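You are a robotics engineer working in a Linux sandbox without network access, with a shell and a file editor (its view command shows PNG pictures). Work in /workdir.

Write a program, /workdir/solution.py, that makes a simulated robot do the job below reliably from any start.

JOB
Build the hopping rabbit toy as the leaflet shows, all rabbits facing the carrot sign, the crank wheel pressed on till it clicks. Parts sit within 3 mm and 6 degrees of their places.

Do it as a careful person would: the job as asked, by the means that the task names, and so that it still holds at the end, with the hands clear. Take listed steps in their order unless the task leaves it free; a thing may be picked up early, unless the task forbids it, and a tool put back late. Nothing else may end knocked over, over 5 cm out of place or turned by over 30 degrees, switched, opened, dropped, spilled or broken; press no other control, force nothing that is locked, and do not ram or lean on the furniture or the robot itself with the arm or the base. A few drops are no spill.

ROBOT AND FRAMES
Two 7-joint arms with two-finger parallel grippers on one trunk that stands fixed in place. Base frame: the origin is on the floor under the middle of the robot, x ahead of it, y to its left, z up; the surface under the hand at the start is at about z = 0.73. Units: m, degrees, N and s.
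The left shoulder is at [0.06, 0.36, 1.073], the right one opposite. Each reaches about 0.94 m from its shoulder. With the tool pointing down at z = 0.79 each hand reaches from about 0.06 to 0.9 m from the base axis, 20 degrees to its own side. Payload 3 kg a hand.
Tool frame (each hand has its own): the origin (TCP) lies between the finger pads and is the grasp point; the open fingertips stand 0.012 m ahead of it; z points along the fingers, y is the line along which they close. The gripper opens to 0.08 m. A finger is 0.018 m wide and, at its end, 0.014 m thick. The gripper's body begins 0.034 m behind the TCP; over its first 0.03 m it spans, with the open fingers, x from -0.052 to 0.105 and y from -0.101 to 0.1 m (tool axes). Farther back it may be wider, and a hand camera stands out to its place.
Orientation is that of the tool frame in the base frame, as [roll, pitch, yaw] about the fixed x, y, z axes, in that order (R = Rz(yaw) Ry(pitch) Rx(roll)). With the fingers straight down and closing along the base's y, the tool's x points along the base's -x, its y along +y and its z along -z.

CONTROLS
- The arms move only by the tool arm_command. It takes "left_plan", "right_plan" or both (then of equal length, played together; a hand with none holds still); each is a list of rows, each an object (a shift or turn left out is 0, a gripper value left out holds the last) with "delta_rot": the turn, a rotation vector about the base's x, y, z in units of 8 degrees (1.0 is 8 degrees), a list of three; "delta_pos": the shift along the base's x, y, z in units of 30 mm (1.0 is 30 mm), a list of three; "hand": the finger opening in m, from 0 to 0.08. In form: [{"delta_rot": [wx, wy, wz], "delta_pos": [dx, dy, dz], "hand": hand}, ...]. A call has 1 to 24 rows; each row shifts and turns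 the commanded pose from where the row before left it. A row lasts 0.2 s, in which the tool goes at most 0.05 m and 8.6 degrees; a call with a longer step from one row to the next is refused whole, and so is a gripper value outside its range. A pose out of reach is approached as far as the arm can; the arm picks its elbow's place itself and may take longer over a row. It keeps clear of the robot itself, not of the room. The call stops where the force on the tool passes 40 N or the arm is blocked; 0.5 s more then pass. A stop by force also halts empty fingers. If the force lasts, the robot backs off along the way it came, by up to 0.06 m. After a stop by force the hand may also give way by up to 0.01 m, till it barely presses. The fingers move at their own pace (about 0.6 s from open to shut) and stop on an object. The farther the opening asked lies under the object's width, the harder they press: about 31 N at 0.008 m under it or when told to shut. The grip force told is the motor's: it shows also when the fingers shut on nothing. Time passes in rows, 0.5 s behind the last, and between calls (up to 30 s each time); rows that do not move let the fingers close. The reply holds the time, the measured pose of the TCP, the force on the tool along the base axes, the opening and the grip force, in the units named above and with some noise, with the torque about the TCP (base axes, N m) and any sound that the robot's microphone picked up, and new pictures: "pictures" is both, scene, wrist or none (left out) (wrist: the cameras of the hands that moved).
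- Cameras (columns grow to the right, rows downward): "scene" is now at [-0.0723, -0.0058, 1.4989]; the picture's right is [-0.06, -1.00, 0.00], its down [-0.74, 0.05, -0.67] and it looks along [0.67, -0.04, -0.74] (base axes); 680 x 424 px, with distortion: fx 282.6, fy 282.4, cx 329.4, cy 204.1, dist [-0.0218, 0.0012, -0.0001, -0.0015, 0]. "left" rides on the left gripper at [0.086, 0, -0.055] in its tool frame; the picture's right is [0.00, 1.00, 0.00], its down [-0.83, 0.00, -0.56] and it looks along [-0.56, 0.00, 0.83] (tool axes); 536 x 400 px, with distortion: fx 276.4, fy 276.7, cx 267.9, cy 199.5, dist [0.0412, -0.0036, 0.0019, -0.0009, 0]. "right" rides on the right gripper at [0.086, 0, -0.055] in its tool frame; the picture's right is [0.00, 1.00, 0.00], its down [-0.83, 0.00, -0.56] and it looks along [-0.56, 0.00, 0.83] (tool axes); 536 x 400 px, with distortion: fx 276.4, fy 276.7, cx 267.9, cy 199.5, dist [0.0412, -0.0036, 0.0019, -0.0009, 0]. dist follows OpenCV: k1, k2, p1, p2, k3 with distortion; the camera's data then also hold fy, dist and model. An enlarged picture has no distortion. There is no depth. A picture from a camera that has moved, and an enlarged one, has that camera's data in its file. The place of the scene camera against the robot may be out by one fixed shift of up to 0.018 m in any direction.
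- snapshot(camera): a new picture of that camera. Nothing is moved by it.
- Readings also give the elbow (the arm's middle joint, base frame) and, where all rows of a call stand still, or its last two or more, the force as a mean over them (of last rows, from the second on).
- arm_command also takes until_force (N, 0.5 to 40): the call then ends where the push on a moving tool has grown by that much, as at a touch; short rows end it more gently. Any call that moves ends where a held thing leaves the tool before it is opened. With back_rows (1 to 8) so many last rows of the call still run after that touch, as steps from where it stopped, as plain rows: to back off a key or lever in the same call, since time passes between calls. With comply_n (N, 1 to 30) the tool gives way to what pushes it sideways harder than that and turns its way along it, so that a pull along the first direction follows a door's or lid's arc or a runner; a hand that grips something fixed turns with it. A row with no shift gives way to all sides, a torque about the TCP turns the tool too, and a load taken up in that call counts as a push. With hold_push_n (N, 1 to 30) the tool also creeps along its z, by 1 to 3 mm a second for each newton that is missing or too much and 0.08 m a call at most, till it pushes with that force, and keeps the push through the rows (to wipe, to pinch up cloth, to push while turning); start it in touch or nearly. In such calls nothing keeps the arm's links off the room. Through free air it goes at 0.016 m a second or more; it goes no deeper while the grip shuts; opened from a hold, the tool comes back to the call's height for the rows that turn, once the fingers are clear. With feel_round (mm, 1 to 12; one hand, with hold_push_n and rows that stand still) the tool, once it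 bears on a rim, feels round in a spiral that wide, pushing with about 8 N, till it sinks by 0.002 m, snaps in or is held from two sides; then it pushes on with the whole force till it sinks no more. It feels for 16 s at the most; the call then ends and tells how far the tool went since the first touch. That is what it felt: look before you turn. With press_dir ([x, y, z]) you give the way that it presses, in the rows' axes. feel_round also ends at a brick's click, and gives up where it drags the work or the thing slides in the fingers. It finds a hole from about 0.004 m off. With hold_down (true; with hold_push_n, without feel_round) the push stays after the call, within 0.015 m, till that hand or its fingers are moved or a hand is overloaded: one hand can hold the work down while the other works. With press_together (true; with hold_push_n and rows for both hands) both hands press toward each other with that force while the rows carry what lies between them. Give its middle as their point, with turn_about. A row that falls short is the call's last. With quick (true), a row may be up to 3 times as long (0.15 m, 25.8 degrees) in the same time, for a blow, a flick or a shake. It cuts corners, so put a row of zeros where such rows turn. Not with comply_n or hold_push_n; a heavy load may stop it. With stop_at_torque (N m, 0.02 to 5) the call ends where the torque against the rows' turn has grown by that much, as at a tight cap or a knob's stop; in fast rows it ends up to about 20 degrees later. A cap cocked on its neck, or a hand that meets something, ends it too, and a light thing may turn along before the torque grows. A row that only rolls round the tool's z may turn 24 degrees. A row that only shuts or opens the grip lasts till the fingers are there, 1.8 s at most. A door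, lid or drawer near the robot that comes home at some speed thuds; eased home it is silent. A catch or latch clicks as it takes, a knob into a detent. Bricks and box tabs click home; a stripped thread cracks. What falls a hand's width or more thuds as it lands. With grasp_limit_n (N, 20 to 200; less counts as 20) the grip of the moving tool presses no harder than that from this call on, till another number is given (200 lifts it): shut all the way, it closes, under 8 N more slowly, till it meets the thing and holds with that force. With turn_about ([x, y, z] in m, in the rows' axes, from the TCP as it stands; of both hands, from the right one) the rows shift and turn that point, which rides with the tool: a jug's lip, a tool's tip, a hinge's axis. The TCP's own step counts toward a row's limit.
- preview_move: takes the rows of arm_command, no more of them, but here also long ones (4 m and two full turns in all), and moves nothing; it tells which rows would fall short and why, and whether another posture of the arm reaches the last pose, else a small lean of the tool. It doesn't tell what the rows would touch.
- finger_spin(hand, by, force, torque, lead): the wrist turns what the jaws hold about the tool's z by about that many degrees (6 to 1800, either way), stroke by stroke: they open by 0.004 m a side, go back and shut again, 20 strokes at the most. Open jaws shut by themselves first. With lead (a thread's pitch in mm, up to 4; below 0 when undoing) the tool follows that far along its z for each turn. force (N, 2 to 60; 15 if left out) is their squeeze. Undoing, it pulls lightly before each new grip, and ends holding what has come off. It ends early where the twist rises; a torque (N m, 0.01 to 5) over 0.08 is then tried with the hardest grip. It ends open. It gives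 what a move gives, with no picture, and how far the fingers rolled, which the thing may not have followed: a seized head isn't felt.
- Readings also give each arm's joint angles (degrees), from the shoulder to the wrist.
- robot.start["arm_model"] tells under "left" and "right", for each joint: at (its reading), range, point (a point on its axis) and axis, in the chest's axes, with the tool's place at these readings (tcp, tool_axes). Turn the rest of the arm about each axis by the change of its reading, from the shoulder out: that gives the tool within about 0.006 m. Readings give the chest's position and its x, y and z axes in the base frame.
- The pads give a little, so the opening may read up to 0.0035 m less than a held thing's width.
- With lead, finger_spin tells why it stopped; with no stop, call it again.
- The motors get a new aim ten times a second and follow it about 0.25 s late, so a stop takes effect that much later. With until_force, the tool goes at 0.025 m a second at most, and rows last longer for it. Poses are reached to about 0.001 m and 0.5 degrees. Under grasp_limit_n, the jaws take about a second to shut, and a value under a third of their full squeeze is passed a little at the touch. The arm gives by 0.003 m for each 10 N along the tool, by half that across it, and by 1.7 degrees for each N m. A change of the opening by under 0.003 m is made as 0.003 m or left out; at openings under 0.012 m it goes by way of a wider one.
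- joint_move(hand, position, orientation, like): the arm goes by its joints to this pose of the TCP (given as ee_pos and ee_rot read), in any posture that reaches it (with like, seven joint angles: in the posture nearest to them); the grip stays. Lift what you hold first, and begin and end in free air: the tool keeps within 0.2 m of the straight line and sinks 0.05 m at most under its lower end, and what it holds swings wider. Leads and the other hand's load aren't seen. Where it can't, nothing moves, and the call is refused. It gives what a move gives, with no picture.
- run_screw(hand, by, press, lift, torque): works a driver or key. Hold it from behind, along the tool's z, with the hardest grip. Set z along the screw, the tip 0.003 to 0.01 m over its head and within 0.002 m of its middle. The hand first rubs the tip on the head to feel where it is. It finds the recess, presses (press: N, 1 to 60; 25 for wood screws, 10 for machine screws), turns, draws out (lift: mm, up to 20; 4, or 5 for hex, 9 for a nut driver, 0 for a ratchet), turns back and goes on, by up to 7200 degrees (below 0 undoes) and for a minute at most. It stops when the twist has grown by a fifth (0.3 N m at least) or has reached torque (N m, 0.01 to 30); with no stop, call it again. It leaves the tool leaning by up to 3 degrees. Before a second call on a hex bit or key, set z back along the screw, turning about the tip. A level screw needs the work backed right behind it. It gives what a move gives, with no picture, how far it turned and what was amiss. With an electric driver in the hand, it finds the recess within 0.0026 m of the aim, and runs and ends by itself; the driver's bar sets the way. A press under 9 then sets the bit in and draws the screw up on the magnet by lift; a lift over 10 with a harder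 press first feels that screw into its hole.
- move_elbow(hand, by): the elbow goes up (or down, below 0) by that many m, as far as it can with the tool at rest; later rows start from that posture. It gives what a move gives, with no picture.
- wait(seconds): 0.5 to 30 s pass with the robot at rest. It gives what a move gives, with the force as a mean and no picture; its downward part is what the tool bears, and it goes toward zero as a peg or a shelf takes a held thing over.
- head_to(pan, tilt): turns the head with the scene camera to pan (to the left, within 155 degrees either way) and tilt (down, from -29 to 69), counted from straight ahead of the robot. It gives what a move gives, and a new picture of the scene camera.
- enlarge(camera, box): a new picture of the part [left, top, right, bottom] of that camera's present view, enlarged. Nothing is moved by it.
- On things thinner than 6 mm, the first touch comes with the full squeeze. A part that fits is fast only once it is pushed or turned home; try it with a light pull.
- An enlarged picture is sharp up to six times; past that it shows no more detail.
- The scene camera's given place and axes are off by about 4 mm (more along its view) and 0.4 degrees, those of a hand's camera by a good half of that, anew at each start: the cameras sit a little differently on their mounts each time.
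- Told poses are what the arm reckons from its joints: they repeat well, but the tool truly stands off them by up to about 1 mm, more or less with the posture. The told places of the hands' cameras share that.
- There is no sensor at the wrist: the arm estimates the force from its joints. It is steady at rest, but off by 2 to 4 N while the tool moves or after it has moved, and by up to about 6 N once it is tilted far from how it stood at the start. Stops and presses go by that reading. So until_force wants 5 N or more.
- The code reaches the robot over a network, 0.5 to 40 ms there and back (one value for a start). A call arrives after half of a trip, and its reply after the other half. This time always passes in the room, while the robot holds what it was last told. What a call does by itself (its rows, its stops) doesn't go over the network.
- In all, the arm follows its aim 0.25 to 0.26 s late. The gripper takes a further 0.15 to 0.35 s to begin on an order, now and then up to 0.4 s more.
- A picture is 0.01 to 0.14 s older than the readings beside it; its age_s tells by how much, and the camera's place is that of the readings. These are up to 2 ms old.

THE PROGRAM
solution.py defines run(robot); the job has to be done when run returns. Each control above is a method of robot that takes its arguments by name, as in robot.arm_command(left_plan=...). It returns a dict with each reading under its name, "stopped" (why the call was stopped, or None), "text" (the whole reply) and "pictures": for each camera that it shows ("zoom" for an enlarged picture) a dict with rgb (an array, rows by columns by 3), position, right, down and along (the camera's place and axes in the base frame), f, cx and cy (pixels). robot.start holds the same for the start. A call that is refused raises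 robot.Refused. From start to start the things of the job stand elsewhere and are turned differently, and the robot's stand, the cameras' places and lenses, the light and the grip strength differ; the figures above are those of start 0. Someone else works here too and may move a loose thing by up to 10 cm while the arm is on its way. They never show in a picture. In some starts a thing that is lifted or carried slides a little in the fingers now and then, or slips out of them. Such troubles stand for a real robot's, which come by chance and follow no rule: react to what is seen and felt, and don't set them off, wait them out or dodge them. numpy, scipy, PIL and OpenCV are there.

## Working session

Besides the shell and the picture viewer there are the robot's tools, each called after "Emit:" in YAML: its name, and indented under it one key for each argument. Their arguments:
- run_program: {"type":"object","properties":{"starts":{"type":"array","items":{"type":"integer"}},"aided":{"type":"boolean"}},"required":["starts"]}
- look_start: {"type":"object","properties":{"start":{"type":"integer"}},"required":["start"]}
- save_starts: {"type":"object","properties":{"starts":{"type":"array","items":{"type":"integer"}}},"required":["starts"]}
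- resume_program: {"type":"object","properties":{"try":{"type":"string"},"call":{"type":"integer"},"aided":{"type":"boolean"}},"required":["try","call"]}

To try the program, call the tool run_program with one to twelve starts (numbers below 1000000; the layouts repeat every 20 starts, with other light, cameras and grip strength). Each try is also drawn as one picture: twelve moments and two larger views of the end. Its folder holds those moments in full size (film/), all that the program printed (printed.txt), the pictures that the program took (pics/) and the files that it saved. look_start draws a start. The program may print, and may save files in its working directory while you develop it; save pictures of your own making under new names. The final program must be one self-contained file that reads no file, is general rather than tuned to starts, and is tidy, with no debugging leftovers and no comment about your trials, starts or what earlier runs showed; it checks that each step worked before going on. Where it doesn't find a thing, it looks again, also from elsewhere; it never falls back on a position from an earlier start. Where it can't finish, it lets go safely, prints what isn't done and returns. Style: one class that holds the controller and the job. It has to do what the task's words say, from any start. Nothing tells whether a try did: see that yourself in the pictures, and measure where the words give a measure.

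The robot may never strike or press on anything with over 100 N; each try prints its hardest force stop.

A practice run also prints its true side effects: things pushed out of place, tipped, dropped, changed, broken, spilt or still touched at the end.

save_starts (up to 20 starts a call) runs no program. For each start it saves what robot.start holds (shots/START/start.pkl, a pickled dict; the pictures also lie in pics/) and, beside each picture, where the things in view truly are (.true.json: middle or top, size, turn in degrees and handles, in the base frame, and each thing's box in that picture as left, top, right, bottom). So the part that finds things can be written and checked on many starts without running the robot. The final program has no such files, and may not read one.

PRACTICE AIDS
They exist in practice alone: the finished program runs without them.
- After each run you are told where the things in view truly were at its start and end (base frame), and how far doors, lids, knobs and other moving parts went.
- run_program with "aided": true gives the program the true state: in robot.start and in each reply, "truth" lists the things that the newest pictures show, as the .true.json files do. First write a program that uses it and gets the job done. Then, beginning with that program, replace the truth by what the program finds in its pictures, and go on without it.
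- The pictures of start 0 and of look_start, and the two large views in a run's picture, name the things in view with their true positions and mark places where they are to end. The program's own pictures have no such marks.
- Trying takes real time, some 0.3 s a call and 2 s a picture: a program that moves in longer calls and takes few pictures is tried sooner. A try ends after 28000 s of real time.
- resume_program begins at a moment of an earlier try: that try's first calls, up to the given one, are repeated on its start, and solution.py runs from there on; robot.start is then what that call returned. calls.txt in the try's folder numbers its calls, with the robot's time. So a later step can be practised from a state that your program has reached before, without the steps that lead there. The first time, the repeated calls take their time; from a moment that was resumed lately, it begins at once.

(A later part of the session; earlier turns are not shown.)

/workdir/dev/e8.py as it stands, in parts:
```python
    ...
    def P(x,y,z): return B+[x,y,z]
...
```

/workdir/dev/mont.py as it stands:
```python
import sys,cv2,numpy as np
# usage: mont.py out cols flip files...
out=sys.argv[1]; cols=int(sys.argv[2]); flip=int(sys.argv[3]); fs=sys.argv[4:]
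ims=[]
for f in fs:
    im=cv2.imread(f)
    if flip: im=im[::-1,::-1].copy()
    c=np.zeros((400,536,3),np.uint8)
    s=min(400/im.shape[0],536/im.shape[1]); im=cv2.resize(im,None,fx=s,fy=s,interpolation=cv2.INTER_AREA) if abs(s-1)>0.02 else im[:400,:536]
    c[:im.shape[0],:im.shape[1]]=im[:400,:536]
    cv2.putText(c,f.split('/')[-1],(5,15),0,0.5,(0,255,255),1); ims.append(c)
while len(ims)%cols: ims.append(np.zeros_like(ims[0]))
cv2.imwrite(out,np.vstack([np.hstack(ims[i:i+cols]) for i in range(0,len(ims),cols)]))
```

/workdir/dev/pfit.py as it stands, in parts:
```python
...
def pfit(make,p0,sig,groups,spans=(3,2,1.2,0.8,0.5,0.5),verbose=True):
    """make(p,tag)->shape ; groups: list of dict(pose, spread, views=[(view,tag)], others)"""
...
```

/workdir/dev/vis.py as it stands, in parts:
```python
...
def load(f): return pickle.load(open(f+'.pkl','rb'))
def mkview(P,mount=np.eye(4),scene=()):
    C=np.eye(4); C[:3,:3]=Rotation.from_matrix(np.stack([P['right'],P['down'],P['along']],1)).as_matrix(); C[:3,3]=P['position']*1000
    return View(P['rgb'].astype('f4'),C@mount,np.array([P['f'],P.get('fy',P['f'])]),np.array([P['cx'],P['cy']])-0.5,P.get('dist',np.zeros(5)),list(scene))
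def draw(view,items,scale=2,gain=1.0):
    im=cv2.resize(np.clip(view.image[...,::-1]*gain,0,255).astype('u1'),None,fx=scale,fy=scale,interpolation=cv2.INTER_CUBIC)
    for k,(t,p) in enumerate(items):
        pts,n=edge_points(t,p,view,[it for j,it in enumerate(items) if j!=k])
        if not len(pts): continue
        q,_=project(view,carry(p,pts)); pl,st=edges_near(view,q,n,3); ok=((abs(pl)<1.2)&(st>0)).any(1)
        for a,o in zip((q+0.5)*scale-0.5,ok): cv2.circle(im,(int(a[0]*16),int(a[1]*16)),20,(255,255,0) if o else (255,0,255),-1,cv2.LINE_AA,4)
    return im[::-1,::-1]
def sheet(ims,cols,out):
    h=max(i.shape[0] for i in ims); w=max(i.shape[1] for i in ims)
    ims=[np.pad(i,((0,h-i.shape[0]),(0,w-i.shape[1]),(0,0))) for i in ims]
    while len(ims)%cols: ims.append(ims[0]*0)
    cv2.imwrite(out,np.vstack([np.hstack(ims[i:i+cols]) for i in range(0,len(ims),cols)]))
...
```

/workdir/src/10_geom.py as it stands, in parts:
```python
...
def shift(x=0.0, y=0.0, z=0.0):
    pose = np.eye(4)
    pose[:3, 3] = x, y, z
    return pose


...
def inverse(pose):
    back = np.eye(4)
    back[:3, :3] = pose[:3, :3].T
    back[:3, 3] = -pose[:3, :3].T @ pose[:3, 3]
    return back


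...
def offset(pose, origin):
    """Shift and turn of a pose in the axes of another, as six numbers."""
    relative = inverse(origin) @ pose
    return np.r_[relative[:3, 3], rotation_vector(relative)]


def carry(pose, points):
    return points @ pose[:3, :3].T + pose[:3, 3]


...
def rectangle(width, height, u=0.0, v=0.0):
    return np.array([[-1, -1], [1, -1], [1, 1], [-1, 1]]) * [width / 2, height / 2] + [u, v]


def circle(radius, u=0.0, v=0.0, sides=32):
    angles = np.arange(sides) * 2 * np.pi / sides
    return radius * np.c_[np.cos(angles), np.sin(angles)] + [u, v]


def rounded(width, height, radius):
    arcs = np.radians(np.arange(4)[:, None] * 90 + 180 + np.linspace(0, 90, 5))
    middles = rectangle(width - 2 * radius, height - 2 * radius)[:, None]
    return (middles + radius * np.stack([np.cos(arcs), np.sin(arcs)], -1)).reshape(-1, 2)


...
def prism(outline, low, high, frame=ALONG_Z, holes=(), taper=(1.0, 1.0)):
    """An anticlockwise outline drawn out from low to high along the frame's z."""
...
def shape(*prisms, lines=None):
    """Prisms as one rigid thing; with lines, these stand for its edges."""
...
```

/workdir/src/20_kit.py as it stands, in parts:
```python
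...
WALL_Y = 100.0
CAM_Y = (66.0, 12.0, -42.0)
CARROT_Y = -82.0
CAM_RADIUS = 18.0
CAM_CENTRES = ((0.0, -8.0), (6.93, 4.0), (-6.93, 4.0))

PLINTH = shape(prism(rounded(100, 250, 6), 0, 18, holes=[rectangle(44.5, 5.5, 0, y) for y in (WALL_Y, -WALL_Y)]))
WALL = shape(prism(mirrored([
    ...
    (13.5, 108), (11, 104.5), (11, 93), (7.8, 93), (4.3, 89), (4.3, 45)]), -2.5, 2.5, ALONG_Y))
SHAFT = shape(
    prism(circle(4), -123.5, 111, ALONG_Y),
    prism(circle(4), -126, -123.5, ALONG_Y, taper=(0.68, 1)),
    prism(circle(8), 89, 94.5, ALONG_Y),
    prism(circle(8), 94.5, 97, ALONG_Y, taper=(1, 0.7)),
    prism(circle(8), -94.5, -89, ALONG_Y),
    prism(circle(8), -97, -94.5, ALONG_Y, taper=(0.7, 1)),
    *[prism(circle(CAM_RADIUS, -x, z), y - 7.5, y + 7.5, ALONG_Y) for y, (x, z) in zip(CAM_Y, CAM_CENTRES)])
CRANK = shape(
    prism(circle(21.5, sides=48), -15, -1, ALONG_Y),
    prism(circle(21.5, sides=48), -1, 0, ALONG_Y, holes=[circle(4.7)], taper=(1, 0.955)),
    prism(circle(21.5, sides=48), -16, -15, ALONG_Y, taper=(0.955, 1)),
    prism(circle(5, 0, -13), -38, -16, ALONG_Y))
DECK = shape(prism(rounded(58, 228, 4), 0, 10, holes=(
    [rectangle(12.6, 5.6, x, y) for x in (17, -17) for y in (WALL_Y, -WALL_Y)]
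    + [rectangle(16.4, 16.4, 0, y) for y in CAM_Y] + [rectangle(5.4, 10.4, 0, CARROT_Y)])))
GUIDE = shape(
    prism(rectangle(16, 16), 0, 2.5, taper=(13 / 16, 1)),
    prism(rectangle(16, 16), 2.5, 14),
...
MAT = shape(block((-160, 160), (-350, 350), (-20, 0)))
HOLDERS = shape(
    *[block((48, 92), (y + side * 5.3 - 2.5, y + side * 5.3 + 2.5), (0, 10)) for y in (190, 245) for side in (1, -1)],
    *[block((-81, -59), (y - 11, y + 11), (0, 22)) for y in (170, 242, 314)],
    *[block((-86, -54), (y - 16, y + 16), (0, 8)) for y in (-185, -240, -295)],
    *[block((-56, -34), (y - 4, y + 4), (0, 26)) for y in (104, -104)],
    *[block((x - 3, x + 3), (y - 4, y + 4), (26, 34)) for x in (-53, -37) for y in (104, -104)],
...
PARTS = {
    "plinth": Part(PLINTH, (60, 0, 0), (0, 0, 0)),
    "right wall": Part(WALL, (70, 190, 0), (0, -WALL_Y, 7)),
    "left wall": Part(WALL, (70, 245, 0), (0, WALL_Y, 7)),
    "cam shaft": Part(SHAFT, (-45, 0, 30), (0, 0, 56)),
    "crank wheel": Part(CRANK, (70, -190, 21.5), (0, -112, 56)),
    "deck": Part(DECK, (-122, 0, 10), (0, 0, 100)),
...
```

```bash
cd /workdir && python - <<'EOF'
import re
s=open('src/20_kit.py').read()
a=s.index('CAM_RADIUS'); b=s.index('PLINTH =')
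s=s[:a]+'CAM_RADIUS = 20.0\nCAM_CENTRES = ((0.0, -7.0), (6.06, 3.5), (-6.06, 3.5))\n\n'+s[b:]
a=s.index('SHAFT ='); b=s.index('GUIDE =')
s=s[:a]+'''SHAFT = shape(
    prism(circle(4), -126, -124, ALONG_Y, taper=(0.68, 1)),
    prism(circle(4), -124, 110.5, ALONG_Y),
    prism(circle(4), 110.5, 112, ALONG_Y, taper=(1, 0.68)),
    prism(circle(8), 88, 94.1, ALONG_Y),
    prism(circle(8), 94.1, 96.4, ALONG_Y, taper=(1, 0.76)),
    prism(circle(8), -94.1, -88, ALONG_Y),
    prism(circle(8), -96.4, -94.1, ALONG_Y, taper=(0.76, 1)),
    *[prism(circle(CAM_RADIUS, -x, z), y - 7.5, y + 7.5, ALONG_Y) for y, (x, z) in zip(CAM_Y, CAM_CENTRES)])
CRANK = shape(
    prism(circle(21.5, sides=48), -0.8, 0, ALONG_Y, holes=[circle(4.75)], taper=(1, 0.963)),
    prism(circle(21.5, sides=48), -16.2, -0.8, ALONG_Y),
    prism(circle(21.5, sides=48), -17, -16.2, ALONG_Y, taper=(0.963, 1)),
    prism(circle(5, 0, -13.7), -38.5, -17, ALONG_Y))
DECK = shape(prism(rounded(58, 228, 4.3), 0, 10, holes=(
    [rectangle(12.6, 5.6, x, y) for x in (17, -17) for y in (WALL_Y, -WALL_Y)]
    + [rectangle(16.4, 16.4, 0, y) for y in CAM_Y] + [rectangle(5.4, 10.4, 0, CARROT_Y)])))
'''+s[b:]
s=s.replace('(70, -190, 21.5)','(70, -189.5, 22)')
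open('src/20_kit.py','w').write(s)
EOF
cat > dev/m3.py <<'EOF'
exec(open('dev/pfit.py').read())
def toolpose(rep,h):
    T=np.eye(4); T[:3,:3]=Rotation.from_euler('xyz',rep[h+'_ee_rot'],degrees=True).as_matrix(); T[:3,3]=np.array(rep[h+'_ee_pos'])*1000; return T
def merge(items):
    return shape(*[b._replace(frame=p@b.frame,centre=carry(p,b.centre)) for t,p in items for b in t.prisms])
KIT=merge([(P.shape,shift(*P.home)) for P in PARTS.values()]+[(MAT,np.eye(4))])
def pads(p,g):
    L=[]
    for s in (1,-1):
        y=lambda w:s*(g/2+w)
        L+=[[(p['xf'],y(4),p['zt']),(p['xf'],y(p['w1']-.5),p['zt'])],[(p['xf'],y(p['w1']),p['zt']),(p['xf'],y(p['w2']),p['zb'])],
            [(p['xf'],y(1),p['zb']),(p['xf'],y(p['w4']-.5),p['zb'])],[(p['xf'],y(p['w3']),p['zt']),(p['xf'],y(p['w4']),p['zb'])],
            [(-p['xf'],y(1),p['zt']),(-p['xf'],y(7),p['zt'])]]
    return shape(lines=L)
G=[];ims=[]
for st in (3,11,25,47):
    r='runs/011_start%d/'%st; I=load(r+'info'); B=shift(*(I['B']*1000+[0,0,750]))
    for h in ('left','right'):
        T=toolpose(I['last'],h); v=mkview(load(r+h+'_open'))
        F=fit(KIT,B,[v],[3,3,3,1,1,1],[(HOLDERS,B)],spans=(8,4,2,1,1))
        C=B@inverse(F.pose)@v.camera; M=inverse(v.camera)@C
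        print(st,h,'told mount',offset(v.camera,T),'err',offset(C,v.camera),round(F.match,2),F.samples,I['last'][h+'_finger_gap'])
        G.append(dict(pose=T,spread=np.array([1,1,1,.1,.1,.1]),views=[(mkview(load(r+h+'_'+n),M),g) for n,g in (('o1',80),('o2',80),('s1',I['last'][h+'_finger_gap']*1000))]))
        if st==3: ims.append(draw(v,[(KIT,F.pose)],1.25))
p=pfit(pads,dict(xf=9,zt=-8.5,zb=10,w1=9.7,w2=10,w3=15.3,w4=15.5),dict(xf=.01,zt=3,zb=3),G,spans=(3,2,1,.5,.3,.2,.2))
for v,g in G[0]['views']+G[7]['views'][1:2]: ims.append(draw(v,[(pads(p,g),G[0 if len(ims)<5 else 7]['pose'])],1.25,1.5))
sheet(ims,3,'pics/t.png')
EOF
python dev/m3.py
```

```text
3 left told mount [ 86.3    0.15 -55.2  -26.82 -26.73  87.06] err [-2.73  0.08  4.86  0.17 -0.01  0.26] 0.87 730 0.0
3 right told mount [ 84.8    0.99 -53.4  -26.81 -26.79  86.94] err [-1.76  0.85 -3.81 -0.16 -0.36 -0.09] 0.92 565 0.0
11 left told mount [ 85.3   -0.4  -54.8  -26.82 -26.83  87.11] err [ 1.36 -1.33 -2.28 -0.31 -0.27  0.08] 0.88 718 0.0
11 right told mount [ 86.5   -0.2  -53.4  -26.86 -26.81  87.1 ] err [ 1.23 -2.85 -1.96  0.    0.03  0.08] 0.94 569 0.0
25 left told mount [ 86.2    0.1  -55.   -26.92 -26.76  87.13] err [ 0.2  -0.49 -2.38 -0.19 -0.09  0.27] 0.92 714 0.0
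25 right told mount [ 84.6    0.1  -53.2  -26.88 -26.77  87.15] err [ 1.86  0.58 -5.7  -0.1  -0.21 -0.12] 0.93 565 0.0
47 left told mount [ 85.6    0.15 -54.8  -26.8  -26.8   87.16] err [-2.29  0.41  0.85  0.05 -0.12 -0.15] 0.91 726 0.0
47 right told mount [ 85.    -0.06 -53.7  -26.73 -26.77  87.14] err [ 0.75 -1.14 -3.13 -0.16 -0.1  -0.32] 0.93 566 0.0
match 0.797 4820
{'xf': (9.0, 0.01), 'zt': (-6.5, 0.35), 'zb': (7.85, 0.35), 'w1': (8.09, 0.0), 'w2': (8.12, 0.0), 'w3': (12.87, 0.01), 'w4': (12.69, 0.01)}
   [ 2.27 -1.07 -0.38 -0.19  0.    0.46]
   [ 3.08 -0.02 -0.44 -0.35 -0.01 -0.74]
   [ 2.49 -0.67  0.29 -0.1   0.04  0.12]
   [ 2.49 -0.21  0.42 -0.07 -0.12 -0.14]
   [ 2.58 -0.73 -0.01 -0.1   0.02  0.  ]
   [ 2.84  0.23 -0.    0.14 -0.    0.07]
   [ 2.14 -1.26 -0.45 -0.02  0.07  0.32]
   [ 2.35  0.19  0.55  0.15 -0.03  0.01]
```

View /workdir/pics/t.png

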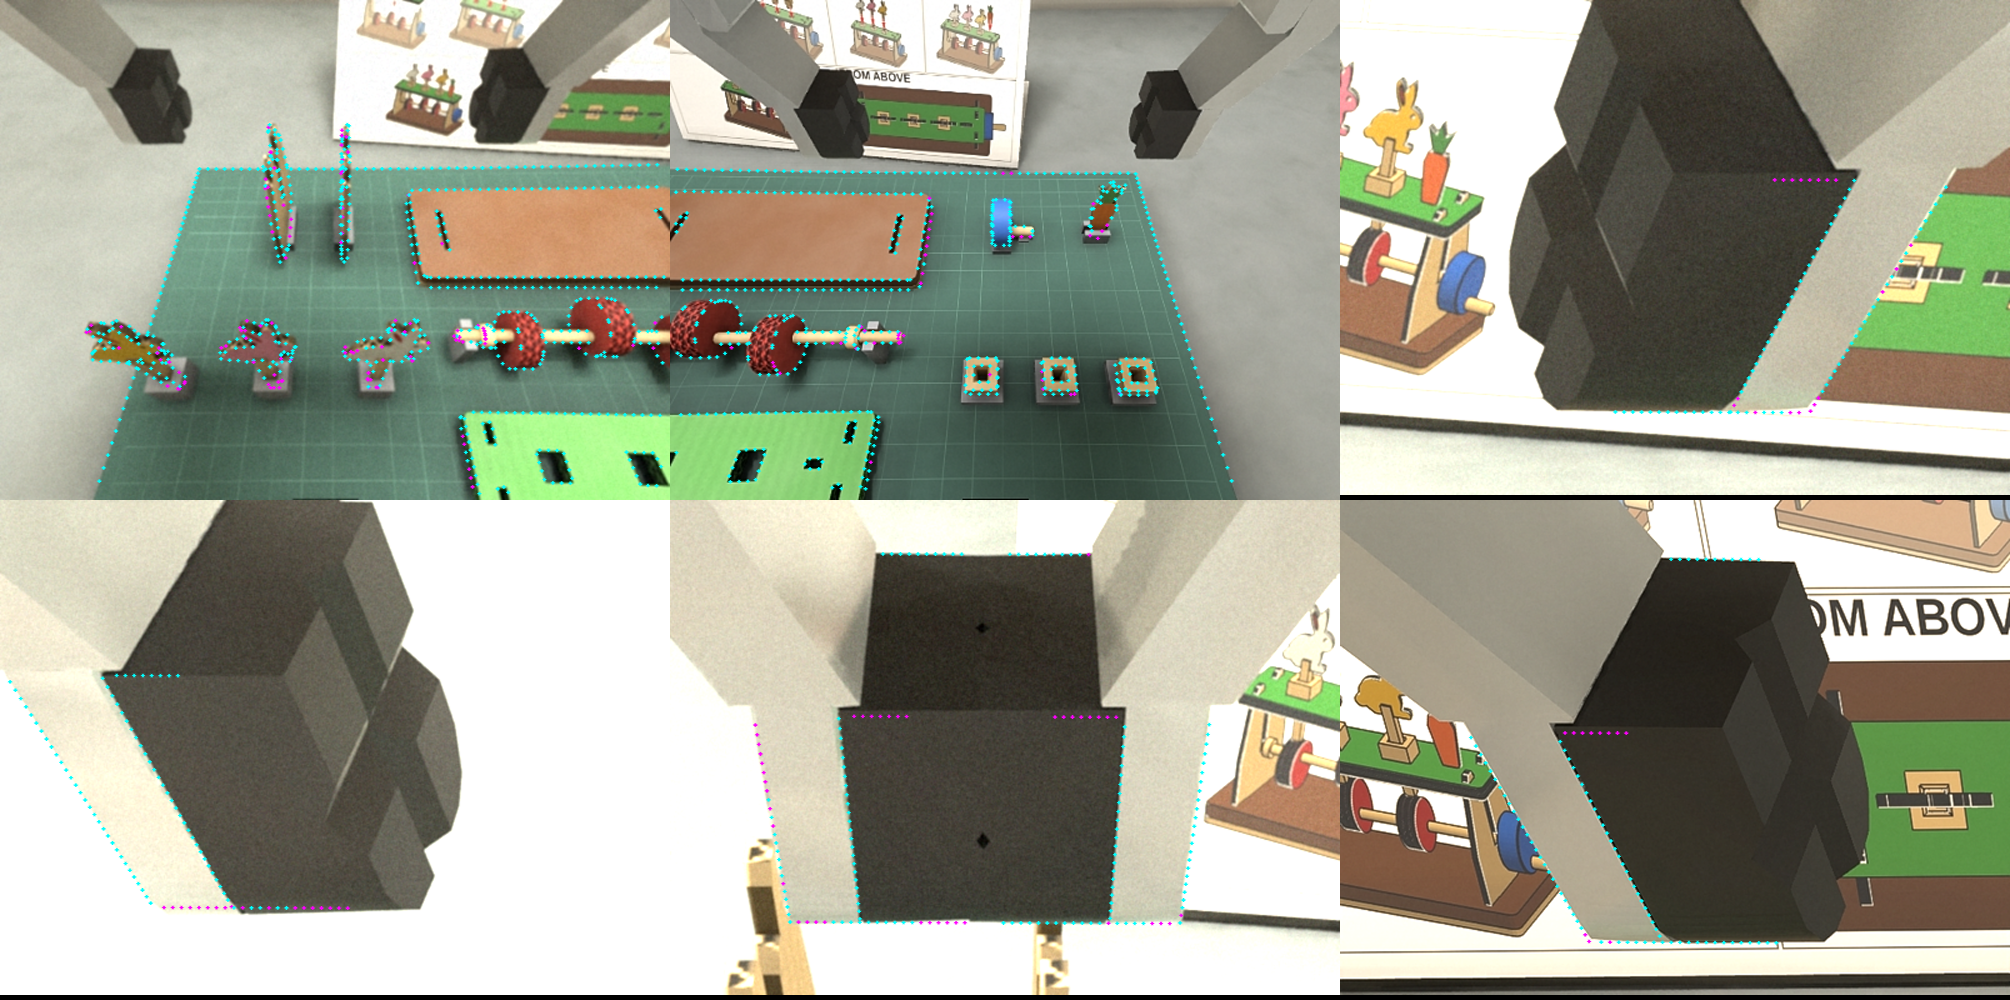

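```bash
cd /workdir && python - <<'EOF'
s=open('dev/m3.py').read()
s=s.replace("(-p['xf'],y(1),p['zt']),(-p['xf'],y(7),p['zt'])","(p['xb'],y(1),p['zt']),(p['xb'],y(6),p['zt'])")
s=s.replace("""        G.append(dict(pose=T,spread=np.array([1,1,1,.1,.1,.1]),views=[(mkview(load(r+h+'_'+n),M),g) for n,g in (('o1',80),('o2',80),('s1',I['last'][h+'_finger_gap']*1000))]))""",
"""        v2=mkview(load(r+h+'_shut')); N=inverse(T)@v2.camera; print('    ',offset(v2.camera,T),offset(v.camera,v2.camera),offset(mkview(load(r+h+'_o2')).camera,v2.camera))
        F=fit(KIT,B,[v2],[3,3,3,1,1,1],[(HOLDERS,B)],spans=(8,4,2,1,1)); M=inverse(v2.camera)@B@inverse(F.pose)@v2.camera; print('    err2',offset(M,np.eye(4)))
        G.append(dict(pose=np.eye(4),spread=np.array([1,1,1,.1,.1,.1]),views=[(mkview(load(r+h+'_'+n))._replace(camera=N@M),g) for n,g in (('o1',80),('o2',80),('s1',0))]))""")
s=s.replace("dict(xf=9,zt=-8.5,zb=10,w1=9.7,w2=10,w3=15.3,w4=15.5),dict(xf=.01,zt=3,zb=3)","dict(xf=11,xb=-7,zt=-7.2,zb=8,w1=8.1,w2=8.1,w3=12.8,w4=12.7),dict(xf=5,xb=5,zt=5,zb=5)")
open('dev/m3.py','w').write(s)
EOF
python dev/m3.py
```

```text
3 left told mount [ 86.3    0.15 -55.2  -26.82 -26.73  87.06] err [-2.73  0.08  4.86  0.17 -0.01  0.26] 0.87 730 0.0
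     [ 86.2    0.45 -55.3  -26.82 -26.77  87.03] [-0.3  -0.14  0.03  0.03  0.02  0.03] [-0.2  -0.14  0.03  0.01  0.01  0.02]
    err2 [-2.66  0.18  4.81  0.21 -0.02  0.23]
3 right told mount [ 84.8    0.99 -53.4  -26.81 -26.79  86.94] err [-1.76  0.85 -3.81 -0.16 -0.36 -0.09] 0.92 565 0.0
     [ 84.9    0.29 -53.6  -26.82 -26.77  86.96] [ 0.7  -0.03  0.22 -0.   -0.01 -0.03] [ 0.7  -0.03  0.22 -0.   -0.01 -0.02]
    err2 [-1.76  0.84 -3.59 -0.17 -0.35 -0.11]
11 left told mount [ 85.3   -0.4  -54.8  -26.82 -26.83  87.11] err [ 1.36 -1.33 -2.28 -0.31 -0.27  0.08] 0.88 718 0.0
     [ 85.4   -0.3  -54.8  -26.83 -26.85  87.1 ] [-0.1   0.08  0.06  0.02  0.01  0.  ] [-0.1  -0.06  0.08  0.02  0.01  0.  ]
    err2 [ 1.6  -1.36 -2.54 -0.36 -0.3   0.06]
11 right told mount [ 86.5   -0.2  -53.4  -26.86 -26.81  87.1 ] err [ 1.23 -2.85 -1.96  0.    0.03  0.08] 0.94 569 0.0
     [ 86.5   -0.4  -53.5  -26.88 -26.82  87.1 ] [ 0.2  -0.06  0.08  0.02 -0.   -0.01] [ 0.1  -0.    0.    0.01 -0.   -0.01]
    err2 [ 1.25 -2.94 -1.9   0.    0.02  0.09]
25 left told mount [ 86.2    0.1  -55.   -26.92 -26.76  87.13] err [ 0.2  -0.49 -2.38 -0.19 -0.09  0.27] 0.92 714 0.0
     [ 86.2    0.2  -55.1  -26.92 -26.77  87.11] [-0.1  -0.06  0.08  0.    0.    0.01] [ 0.  0.  0. -0. -0.  0.]
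    err2 [ 0.13 -0.62 -2.47 -0.21 -0.08  0.27]
25 right told mount [ 84.6    0.1  -53.2  -26.88 -26.77  87.15] err [ 1.86  0.58 -5.7  -0.1  -0.21 -0.12] 0.93 565 0.0
     [ 84.6    0.1  -53.3  -26.88 -26.77  87.13] [-0.   -0.06  0.08  0.   -0.01  0.02] [-0.   -0.06  0.08  0.   -0.    0.01]
    err2 [ 1.78  0.54 -5.68 -0.1  -0.21 -0.11]
47 left told mount [ 85.6    0.15 -54.8  -26.8  -26.8   87.16] err [-2.29  0.41  0.85  0.05 -0.12 -0.15] 0.91 726 0.0
     [ 85.7    0.35 -54.9  -26.81 -26.83  87.14] [-0.2   0.03  0.14  0.03  0.01  0.02] [-0.1   0.03  0.14  0.02  0.01  0.01]
    err2 [-2.16  0.32  1.02  0.04 -0.13 -0.14]
47 right told mount [ 85.    -0.06 -53.7  -26.73 -26.77  87.14] err [ 0.75 -1.14 -3.13 -0.16 -0.1  -0.32] 0.93 566 0.0
     [ 85.    -0.16 -53.7  -26.75 -26.79  87.15] [ 0.1  -0.    0.    0.02  0.   -0.01] [ 0.    0.    0.    0.01 -0.   -0.01]
    err2 [ 0.64 -1.09 -3.24 -0.17 -0.09 -0.32]
match 0.925 4819
{'xf': (11.54, 0.35), 'xb': (-5.73, 0.35), 'zt': (-6.9, 0.35), 'zb': (7.82, 0.35), 'w1': (8.1, 0.0), 'w2': (8.12, 0.0), 'w3': (12.87, 0.01), 'w4': (12.69, 0.01)}
   [-0.4  -0.95 -0.32 -0.11  0.06  0.11]
   [ 0.43 -0.13 -0.27  0.17 -0.08  0.01]
   [ 0.1  -0.46 -0.04 -0.12 -0.05  0.03]
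   [-0.03 -0.24  0.51  0.04 -0.01  0.05]
   [ 0.17 -0.77 -0.02 -0.12  0.02 -0.02]
   [ 0.32  0.17  0.03  0.08 -0.13  0.04]
   [-0.42 -1.11 -0.27 -0.13 -0.03  0.08]
   [-0.11  0.07  0.39  0.18 -0.03  0.1 ]
```

```bash
cd /workdir && python - <<'EOF'
s=open('dev/m3.py').read()
s=s.replace("    L=[]\n","    L=[]; g=g or p['g']\n")
s=s.replace("dict(xf=11,xb=-7,zt=-7.2,zb=8,w1=8.1,w2=8.1,w3=12.8,w4=12.7),dict(xf=5,xb=5,zt=5,zb=5)","dict(xf=9,xb=-9,zt=-5.3,zb=10.1,w1=9.9,w2=9.9,w3=14.8,w4=14.7,g=-3),dict(xf=.02,xb=5,zt=5,zb=5)")
s=s.replace("print(st,h","0 and print(st,h").replace("; print('  ","; 0 and print('  ")
open('dev/m3.py','w').write(s)
EOF
python dev/m3.py; python - <<'EOF'
exec(open('/workdir/dev/vis.py').read())
def toolpose(rep,h):
    T=np.eye(4); T[:3,:3]=Rotation.from_euler('xyz',rep[h+'_ee_rot'],degrees=True).as_matrix(); T[:3,3]=np.array(rep[h+'_ee_pos'])*1000; return T
for s in range(0,20,2):
    S=pickle.load(open('/workdir/shots/%d/start.pkl'%s,'rb'))
    print(s,*[offset(mkview(S['pictures'][h]).camera,toolpose(S,h))[:3] for h in ('left','right')],S['left_ee_pos'],S['right_ee_pos'],S['head pan, tilt'],round(S['pictures']['left']['f'],1),round(S['pictures']['scene']['f'],1),S['chest position'])
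print(S.keys()); print(S['pictures']['left'].keys())
EOF
```

```text
match 0.925 5102
{'xf': (9.0, 0.02), 'xb': (-8.79, 0.08), 'zt': (-5.24, 0.41), 'zb': (9.96, 0.45), 'w1': (9.74, 0.22), 'w2': (9.76, 0.22), 'w3': (14.67, 0.24), 'w4': (14.49, 0.24), 'g': (-2.73, 0.36)}
   [-0.32 -0.91 -0.48 -0.11  0.06  0.11]
   [ 0.44 -0.08 -0.22  0.17 -0.09  0.01]
   [ 0.04 -0.52 -0.02 -0.11 -0.03  0.03]
   [-0.16 -0.27  0.45  0.03 -0.03  0.05]
   [ 0.1  -0.81  0.03 -0.12  0.03 -0.01]
   [ 0.29  0.11  0.14  0.08 -0.12  0.04]
   [-0.39 -1.08 -0.32 -0.12 -0.03  0.08]
   [-0.17  0.06  0.42  0.18 -0.05  0.1 ]
0 [ 86.    -0.15 -55.4 ] [ 85.59   1.05 -53.75] [0.5108, 0.1772, 1.0925] [0.6609, -0.2097, 0.9892] [-3.6, 47.8] 276.4 282.6 [0.0001, 0.0, 1.0731]
2 [ 86.3   0.1 -55.5] [ 85.1    0.65 -53.7 ] [0.4951, 0.3398, 0.9943] [0.527, -0.1357, 1.0857] [2.9, 48.4] 276.4 337.3 [0.0001, -0.0001, 1.0728]
4 [ 86.1   -0.35 -55.  ] [ 85.8   0.9 -53.5] [0.5489, 0.4331, 1.0508] [0.6324, -0.1504, 1.0081] [5.3, 46.9] 276.4 291.3 [-0.0001, 0.0001, 1.073]
6 [ 86.3   0.7 -55. ] [ 84.8   0.1 -53.7] [0.5963, 0.317, 1.0911] [0.5693, -0.1973, 0.9919] [2.9, 45.4] 276.4 282.6 [-0.0, 0.0002, 1.0729]
8 [ 85.2   0.3 -55. ] [ 85.5  -0.8 -53.5] [0.452, 0.3115, 1.0898] [0.6399, -0.1889, 1.0421] [7.3, 45.2] 276.4 309.7 [-0.0, -0.0, 1.0729]
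10 [ 85.4    0.35 -54.9 ] [ 85.5   -0.55 -53.9 ] [0.5422, 0.2326, 1.0081] [0.5284, -0.2314, 0.9953] [0.5, 49.0] 276.4 328.0 [-0.0001, 0.0001, 1.0728]
12 [ 86.    0.4 -55. ] [ 84.8   0.1 -53.2] [0.5617, 0.227, 1.079] [0.5792, -0.2153, 1.0509] [2.1, 43.9] 276.4 369.9 [0.0001, 0.0001, 1.073]
14 [ 85.3  -0.6 -54.8] [ 86.6   0.2 -53.4] [0.5528, 0.3196, 1.055] [0.4072, -0.0513, 1.0863] [5.7, 49.0] 276.4 292.7 [0.0, -0.0, 1.0729]
16 [ 85.1    0.25 -55.3 ] [ 86.    -1.05 -53.5 ] [0.612, 0.2747, 1.0828] [0.5696, -0.1507, 1.0969] [6.8, 46.7] 276.4 304.4 [-0.0001, -0.0, 1.0729]
18 [ 85.   -0.3 -54.9] [ 86.29  -0.1  -53.85] [0.5647, 0.2726, 1.0691] [0.5191, -0.2335, 1.0417] [-1.2, 48.1] 276.4 376.4 [0.0001, -0.0, 1.0729]
dict_keys(['stopped', 'text', 'clock', 'left_ee_pos', 'left_ee_rot', 'left_force', 'left_torque', 'left_finger_gap', 'left_grip_force', 'left_joint angles', 'left_elbow', 'right_ee_pos', 'right_ee_rot', 'right_force', 'right_torque', 'right_finger_gap', 'right_grip_force', 'right_joint angles', 'right_elbow', 'chest position', 'chest axes', 'head pan, tilt', 'pictures', 'arm_model'])
dict_keys(['position', 'right', 'down', 'along', 'f', 'cx', 'cy', 'fy', 'dist', 'model', 'age_s', 'rgb'])
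```

```bash
cd /workdir
python - <<'EOF'
import pickle,numpy as np,json,glob
S=pickle.load(open('/workdir/shots/0/start.pkl','rb')); print(S['arm_model']['left'])
for s in range(20):
    t=json.load(open(glob.glob('/workdir/shots/%d/pics/*scene.true.json'%s)[0]))['things']
    d={x['name']:x for x in t}; b=d['cam toy board']; l=d.get('cam toy leaflet',{})
    print(s,b['centre'],b['yaw'],np.round(np.array(l.get('centre',[0,0,0]))-b['centre'],3),l.get('yaw'),len(t),end=' | ' if s%2==0 else '\n')
a=pickle.load(open('/workdir/runs/011_start3/left_o1.pkl','rb')); print({k:(v if k!='rgb' else v.shape) for k,v in a.items() if k!='rep'})
a=pickle.load(open('/workdir/runs/011_start3/left_open.pkl','rb')); print({k:(v if k!='rgb' else v.shape) for k,v in a.items() if k!='rep'})
EOF
python dev/mont.py pics/t.png 4 0 $(for s in 1 2 3 5 7 9 11 12 14 16 17 18; do ls shots/$s/pics/*scene.png | head -1; done) && python -c "
import cv2; im=cv2.imread('/workdir/pics/t.png'); cv2.imwrite('/workdir/pics/t.png',cv2.resize(im,None,fx=.75,fy=.75,interpolation=cv2.INTER_AREA))"
```

```text
{'at': [16.05, -11.41, 5.73, 128.13, 1.27, 63.26, 21.13], 'range': [[-164.0, 164.0], [-99.0, 99.0], [-164.0, 164.0], [6.0, 174.0], [-164.0, 164.0], [-33.0, 179.0], [-209.0, 119.0]], 'point': [[0.06, 0.36, 0.0], [0.06, 0.36, 0.0], [-0.0001, 0.3773, 0.3098], [0.075, 0.3471, 0.326], [0.4288, 0.2086, 0.2267], [0.4288, 0.2086, 0.2267], [0.5109, 0.177, 0.1197]], 'axis': [[0.0, 0.0, -1.0], [0.2766, 0.961, 0.0], [0.1901, -0.0547, -0.9802], [0.3692, 0.9292, 0.0197], [-0.833, 0.3214, 0.4503], [0.3599, 0.933, 0.0], [0.0005, -0.0001, 1.0]], 'slides': [False, False, False, False, False, False, False], 'tcp': [0.5108, 0.177, 0.0197], 'tool_axes': [[-1.0, -0.0006, 0.0005], [-0.0006, 1.0, 0.0001], [-0.0005, 0.0001, -1.0]]}
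0 [0.615, -0.05, 0.757] -90.0 [ 0.317 -0.028  0.106] -78.0 15 | 1 [0.665, 0.0, 0.757] -90.0 [-0.665  0.    -0.757] None 14
2 [0.565, 0.05, 0.757] -90.0 [-0.565 -0.05  -0.757] None 14 | 3 [0.515, -0.1, 0.757] -90.0 [ 0.302 -0.019  0.106] -96.0 15
4 [0.615, 0.05, 0.757] -90.0 [ 0.325 -0.02   0.106] -95.0 15 | 5 [0.565, -0.05, 0.757] -90.0 [0.32  0.106 0.106] -95.0 15
6 [0.665, 0.05, 0.757] -90.0 [-0.665 -0.05  -0.757] None 14 | 7 [0.665, 0.0, 0.757] -90.0 [ 0.29  -0.018  0.106] -89.0 15
8 [0.665, 0.05, 0.757] -90.0 [ 0.334 -0.081  0.106] -84.0 15 | 9 [0.565, 0.05, 0.757] -90.0 [-0.565 -0.05  -0.757] None 14
10 [0.565, -0.05, 0.757] -90.0 [-0.565  0.05  -0.757] None 14 | 11 [0.715, 0.05, 0.757] -90.0 [-0.715 -0.05  -0.757] None 14
12 [0.715, -0.05, 0.757] -90.0 [-0.715  0.05  -0.757] None 14 | 13 [0.615, 0.0, 0.757] -90.0 [0.306 0.001 0.106] -88.0 15
14 [0.565, 0.05, 0.757] -90.0 [-0.565 -0.05  -0.757] None 14 | 15 [0.615, 0.05, 0.757] -90.0 [0.322 0.079 0.106] -79.0 15
16 [0.615, 0.0, 0.757] -90.0 [0.303 0.079 0.106] -90.0 15 | 17 [0.665, 0.05, 0.757] -90.0 [-0.665 -0.05  -0.757] None 14
18 [0.565, -0.05, 0.757] -90.0 [ 0.292 -0.078  0.106] -90.0 15 | 19 [0.565, 0.0, 0.757] -90.0 [0.287 0.076 0.106] -88.0 15
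{'position': array([0.3785, 0.1004, 1.0255]), 'right': array([-2.4e-03,  1.0e+00,  7.0e-04]), 'down': array([0.8271, 0.0015, 0.562 ]), 'along': array([ 0.562 ,  0.002 , -0.8271]), 'f': 1232.2, 'cx': 868.9, 'cy': -305.4, 'age_s': 0.021, 'rgb': (396, 536, 3)}
{'position': array([0.3785, 0.1003, 1.0255]), 'right': array([-2.3e-03,  1.0e+00,  8.0e-04]), 'down': array([0.8272, 0.0014, 0.5619]), 'along': array([ 0.5619,  0.0021, -0.8272]), 'f': 276.4, 'cx': 267.9, 'cy': 199.5, 'fy': 276.7, 'dist': array([ 0.0412, -0.0036,  0.0019, -0.0009,  0.    ]), 'model': 'radial', 'age_s': 0.047, 'rgb': (400, 536, 3)}
```

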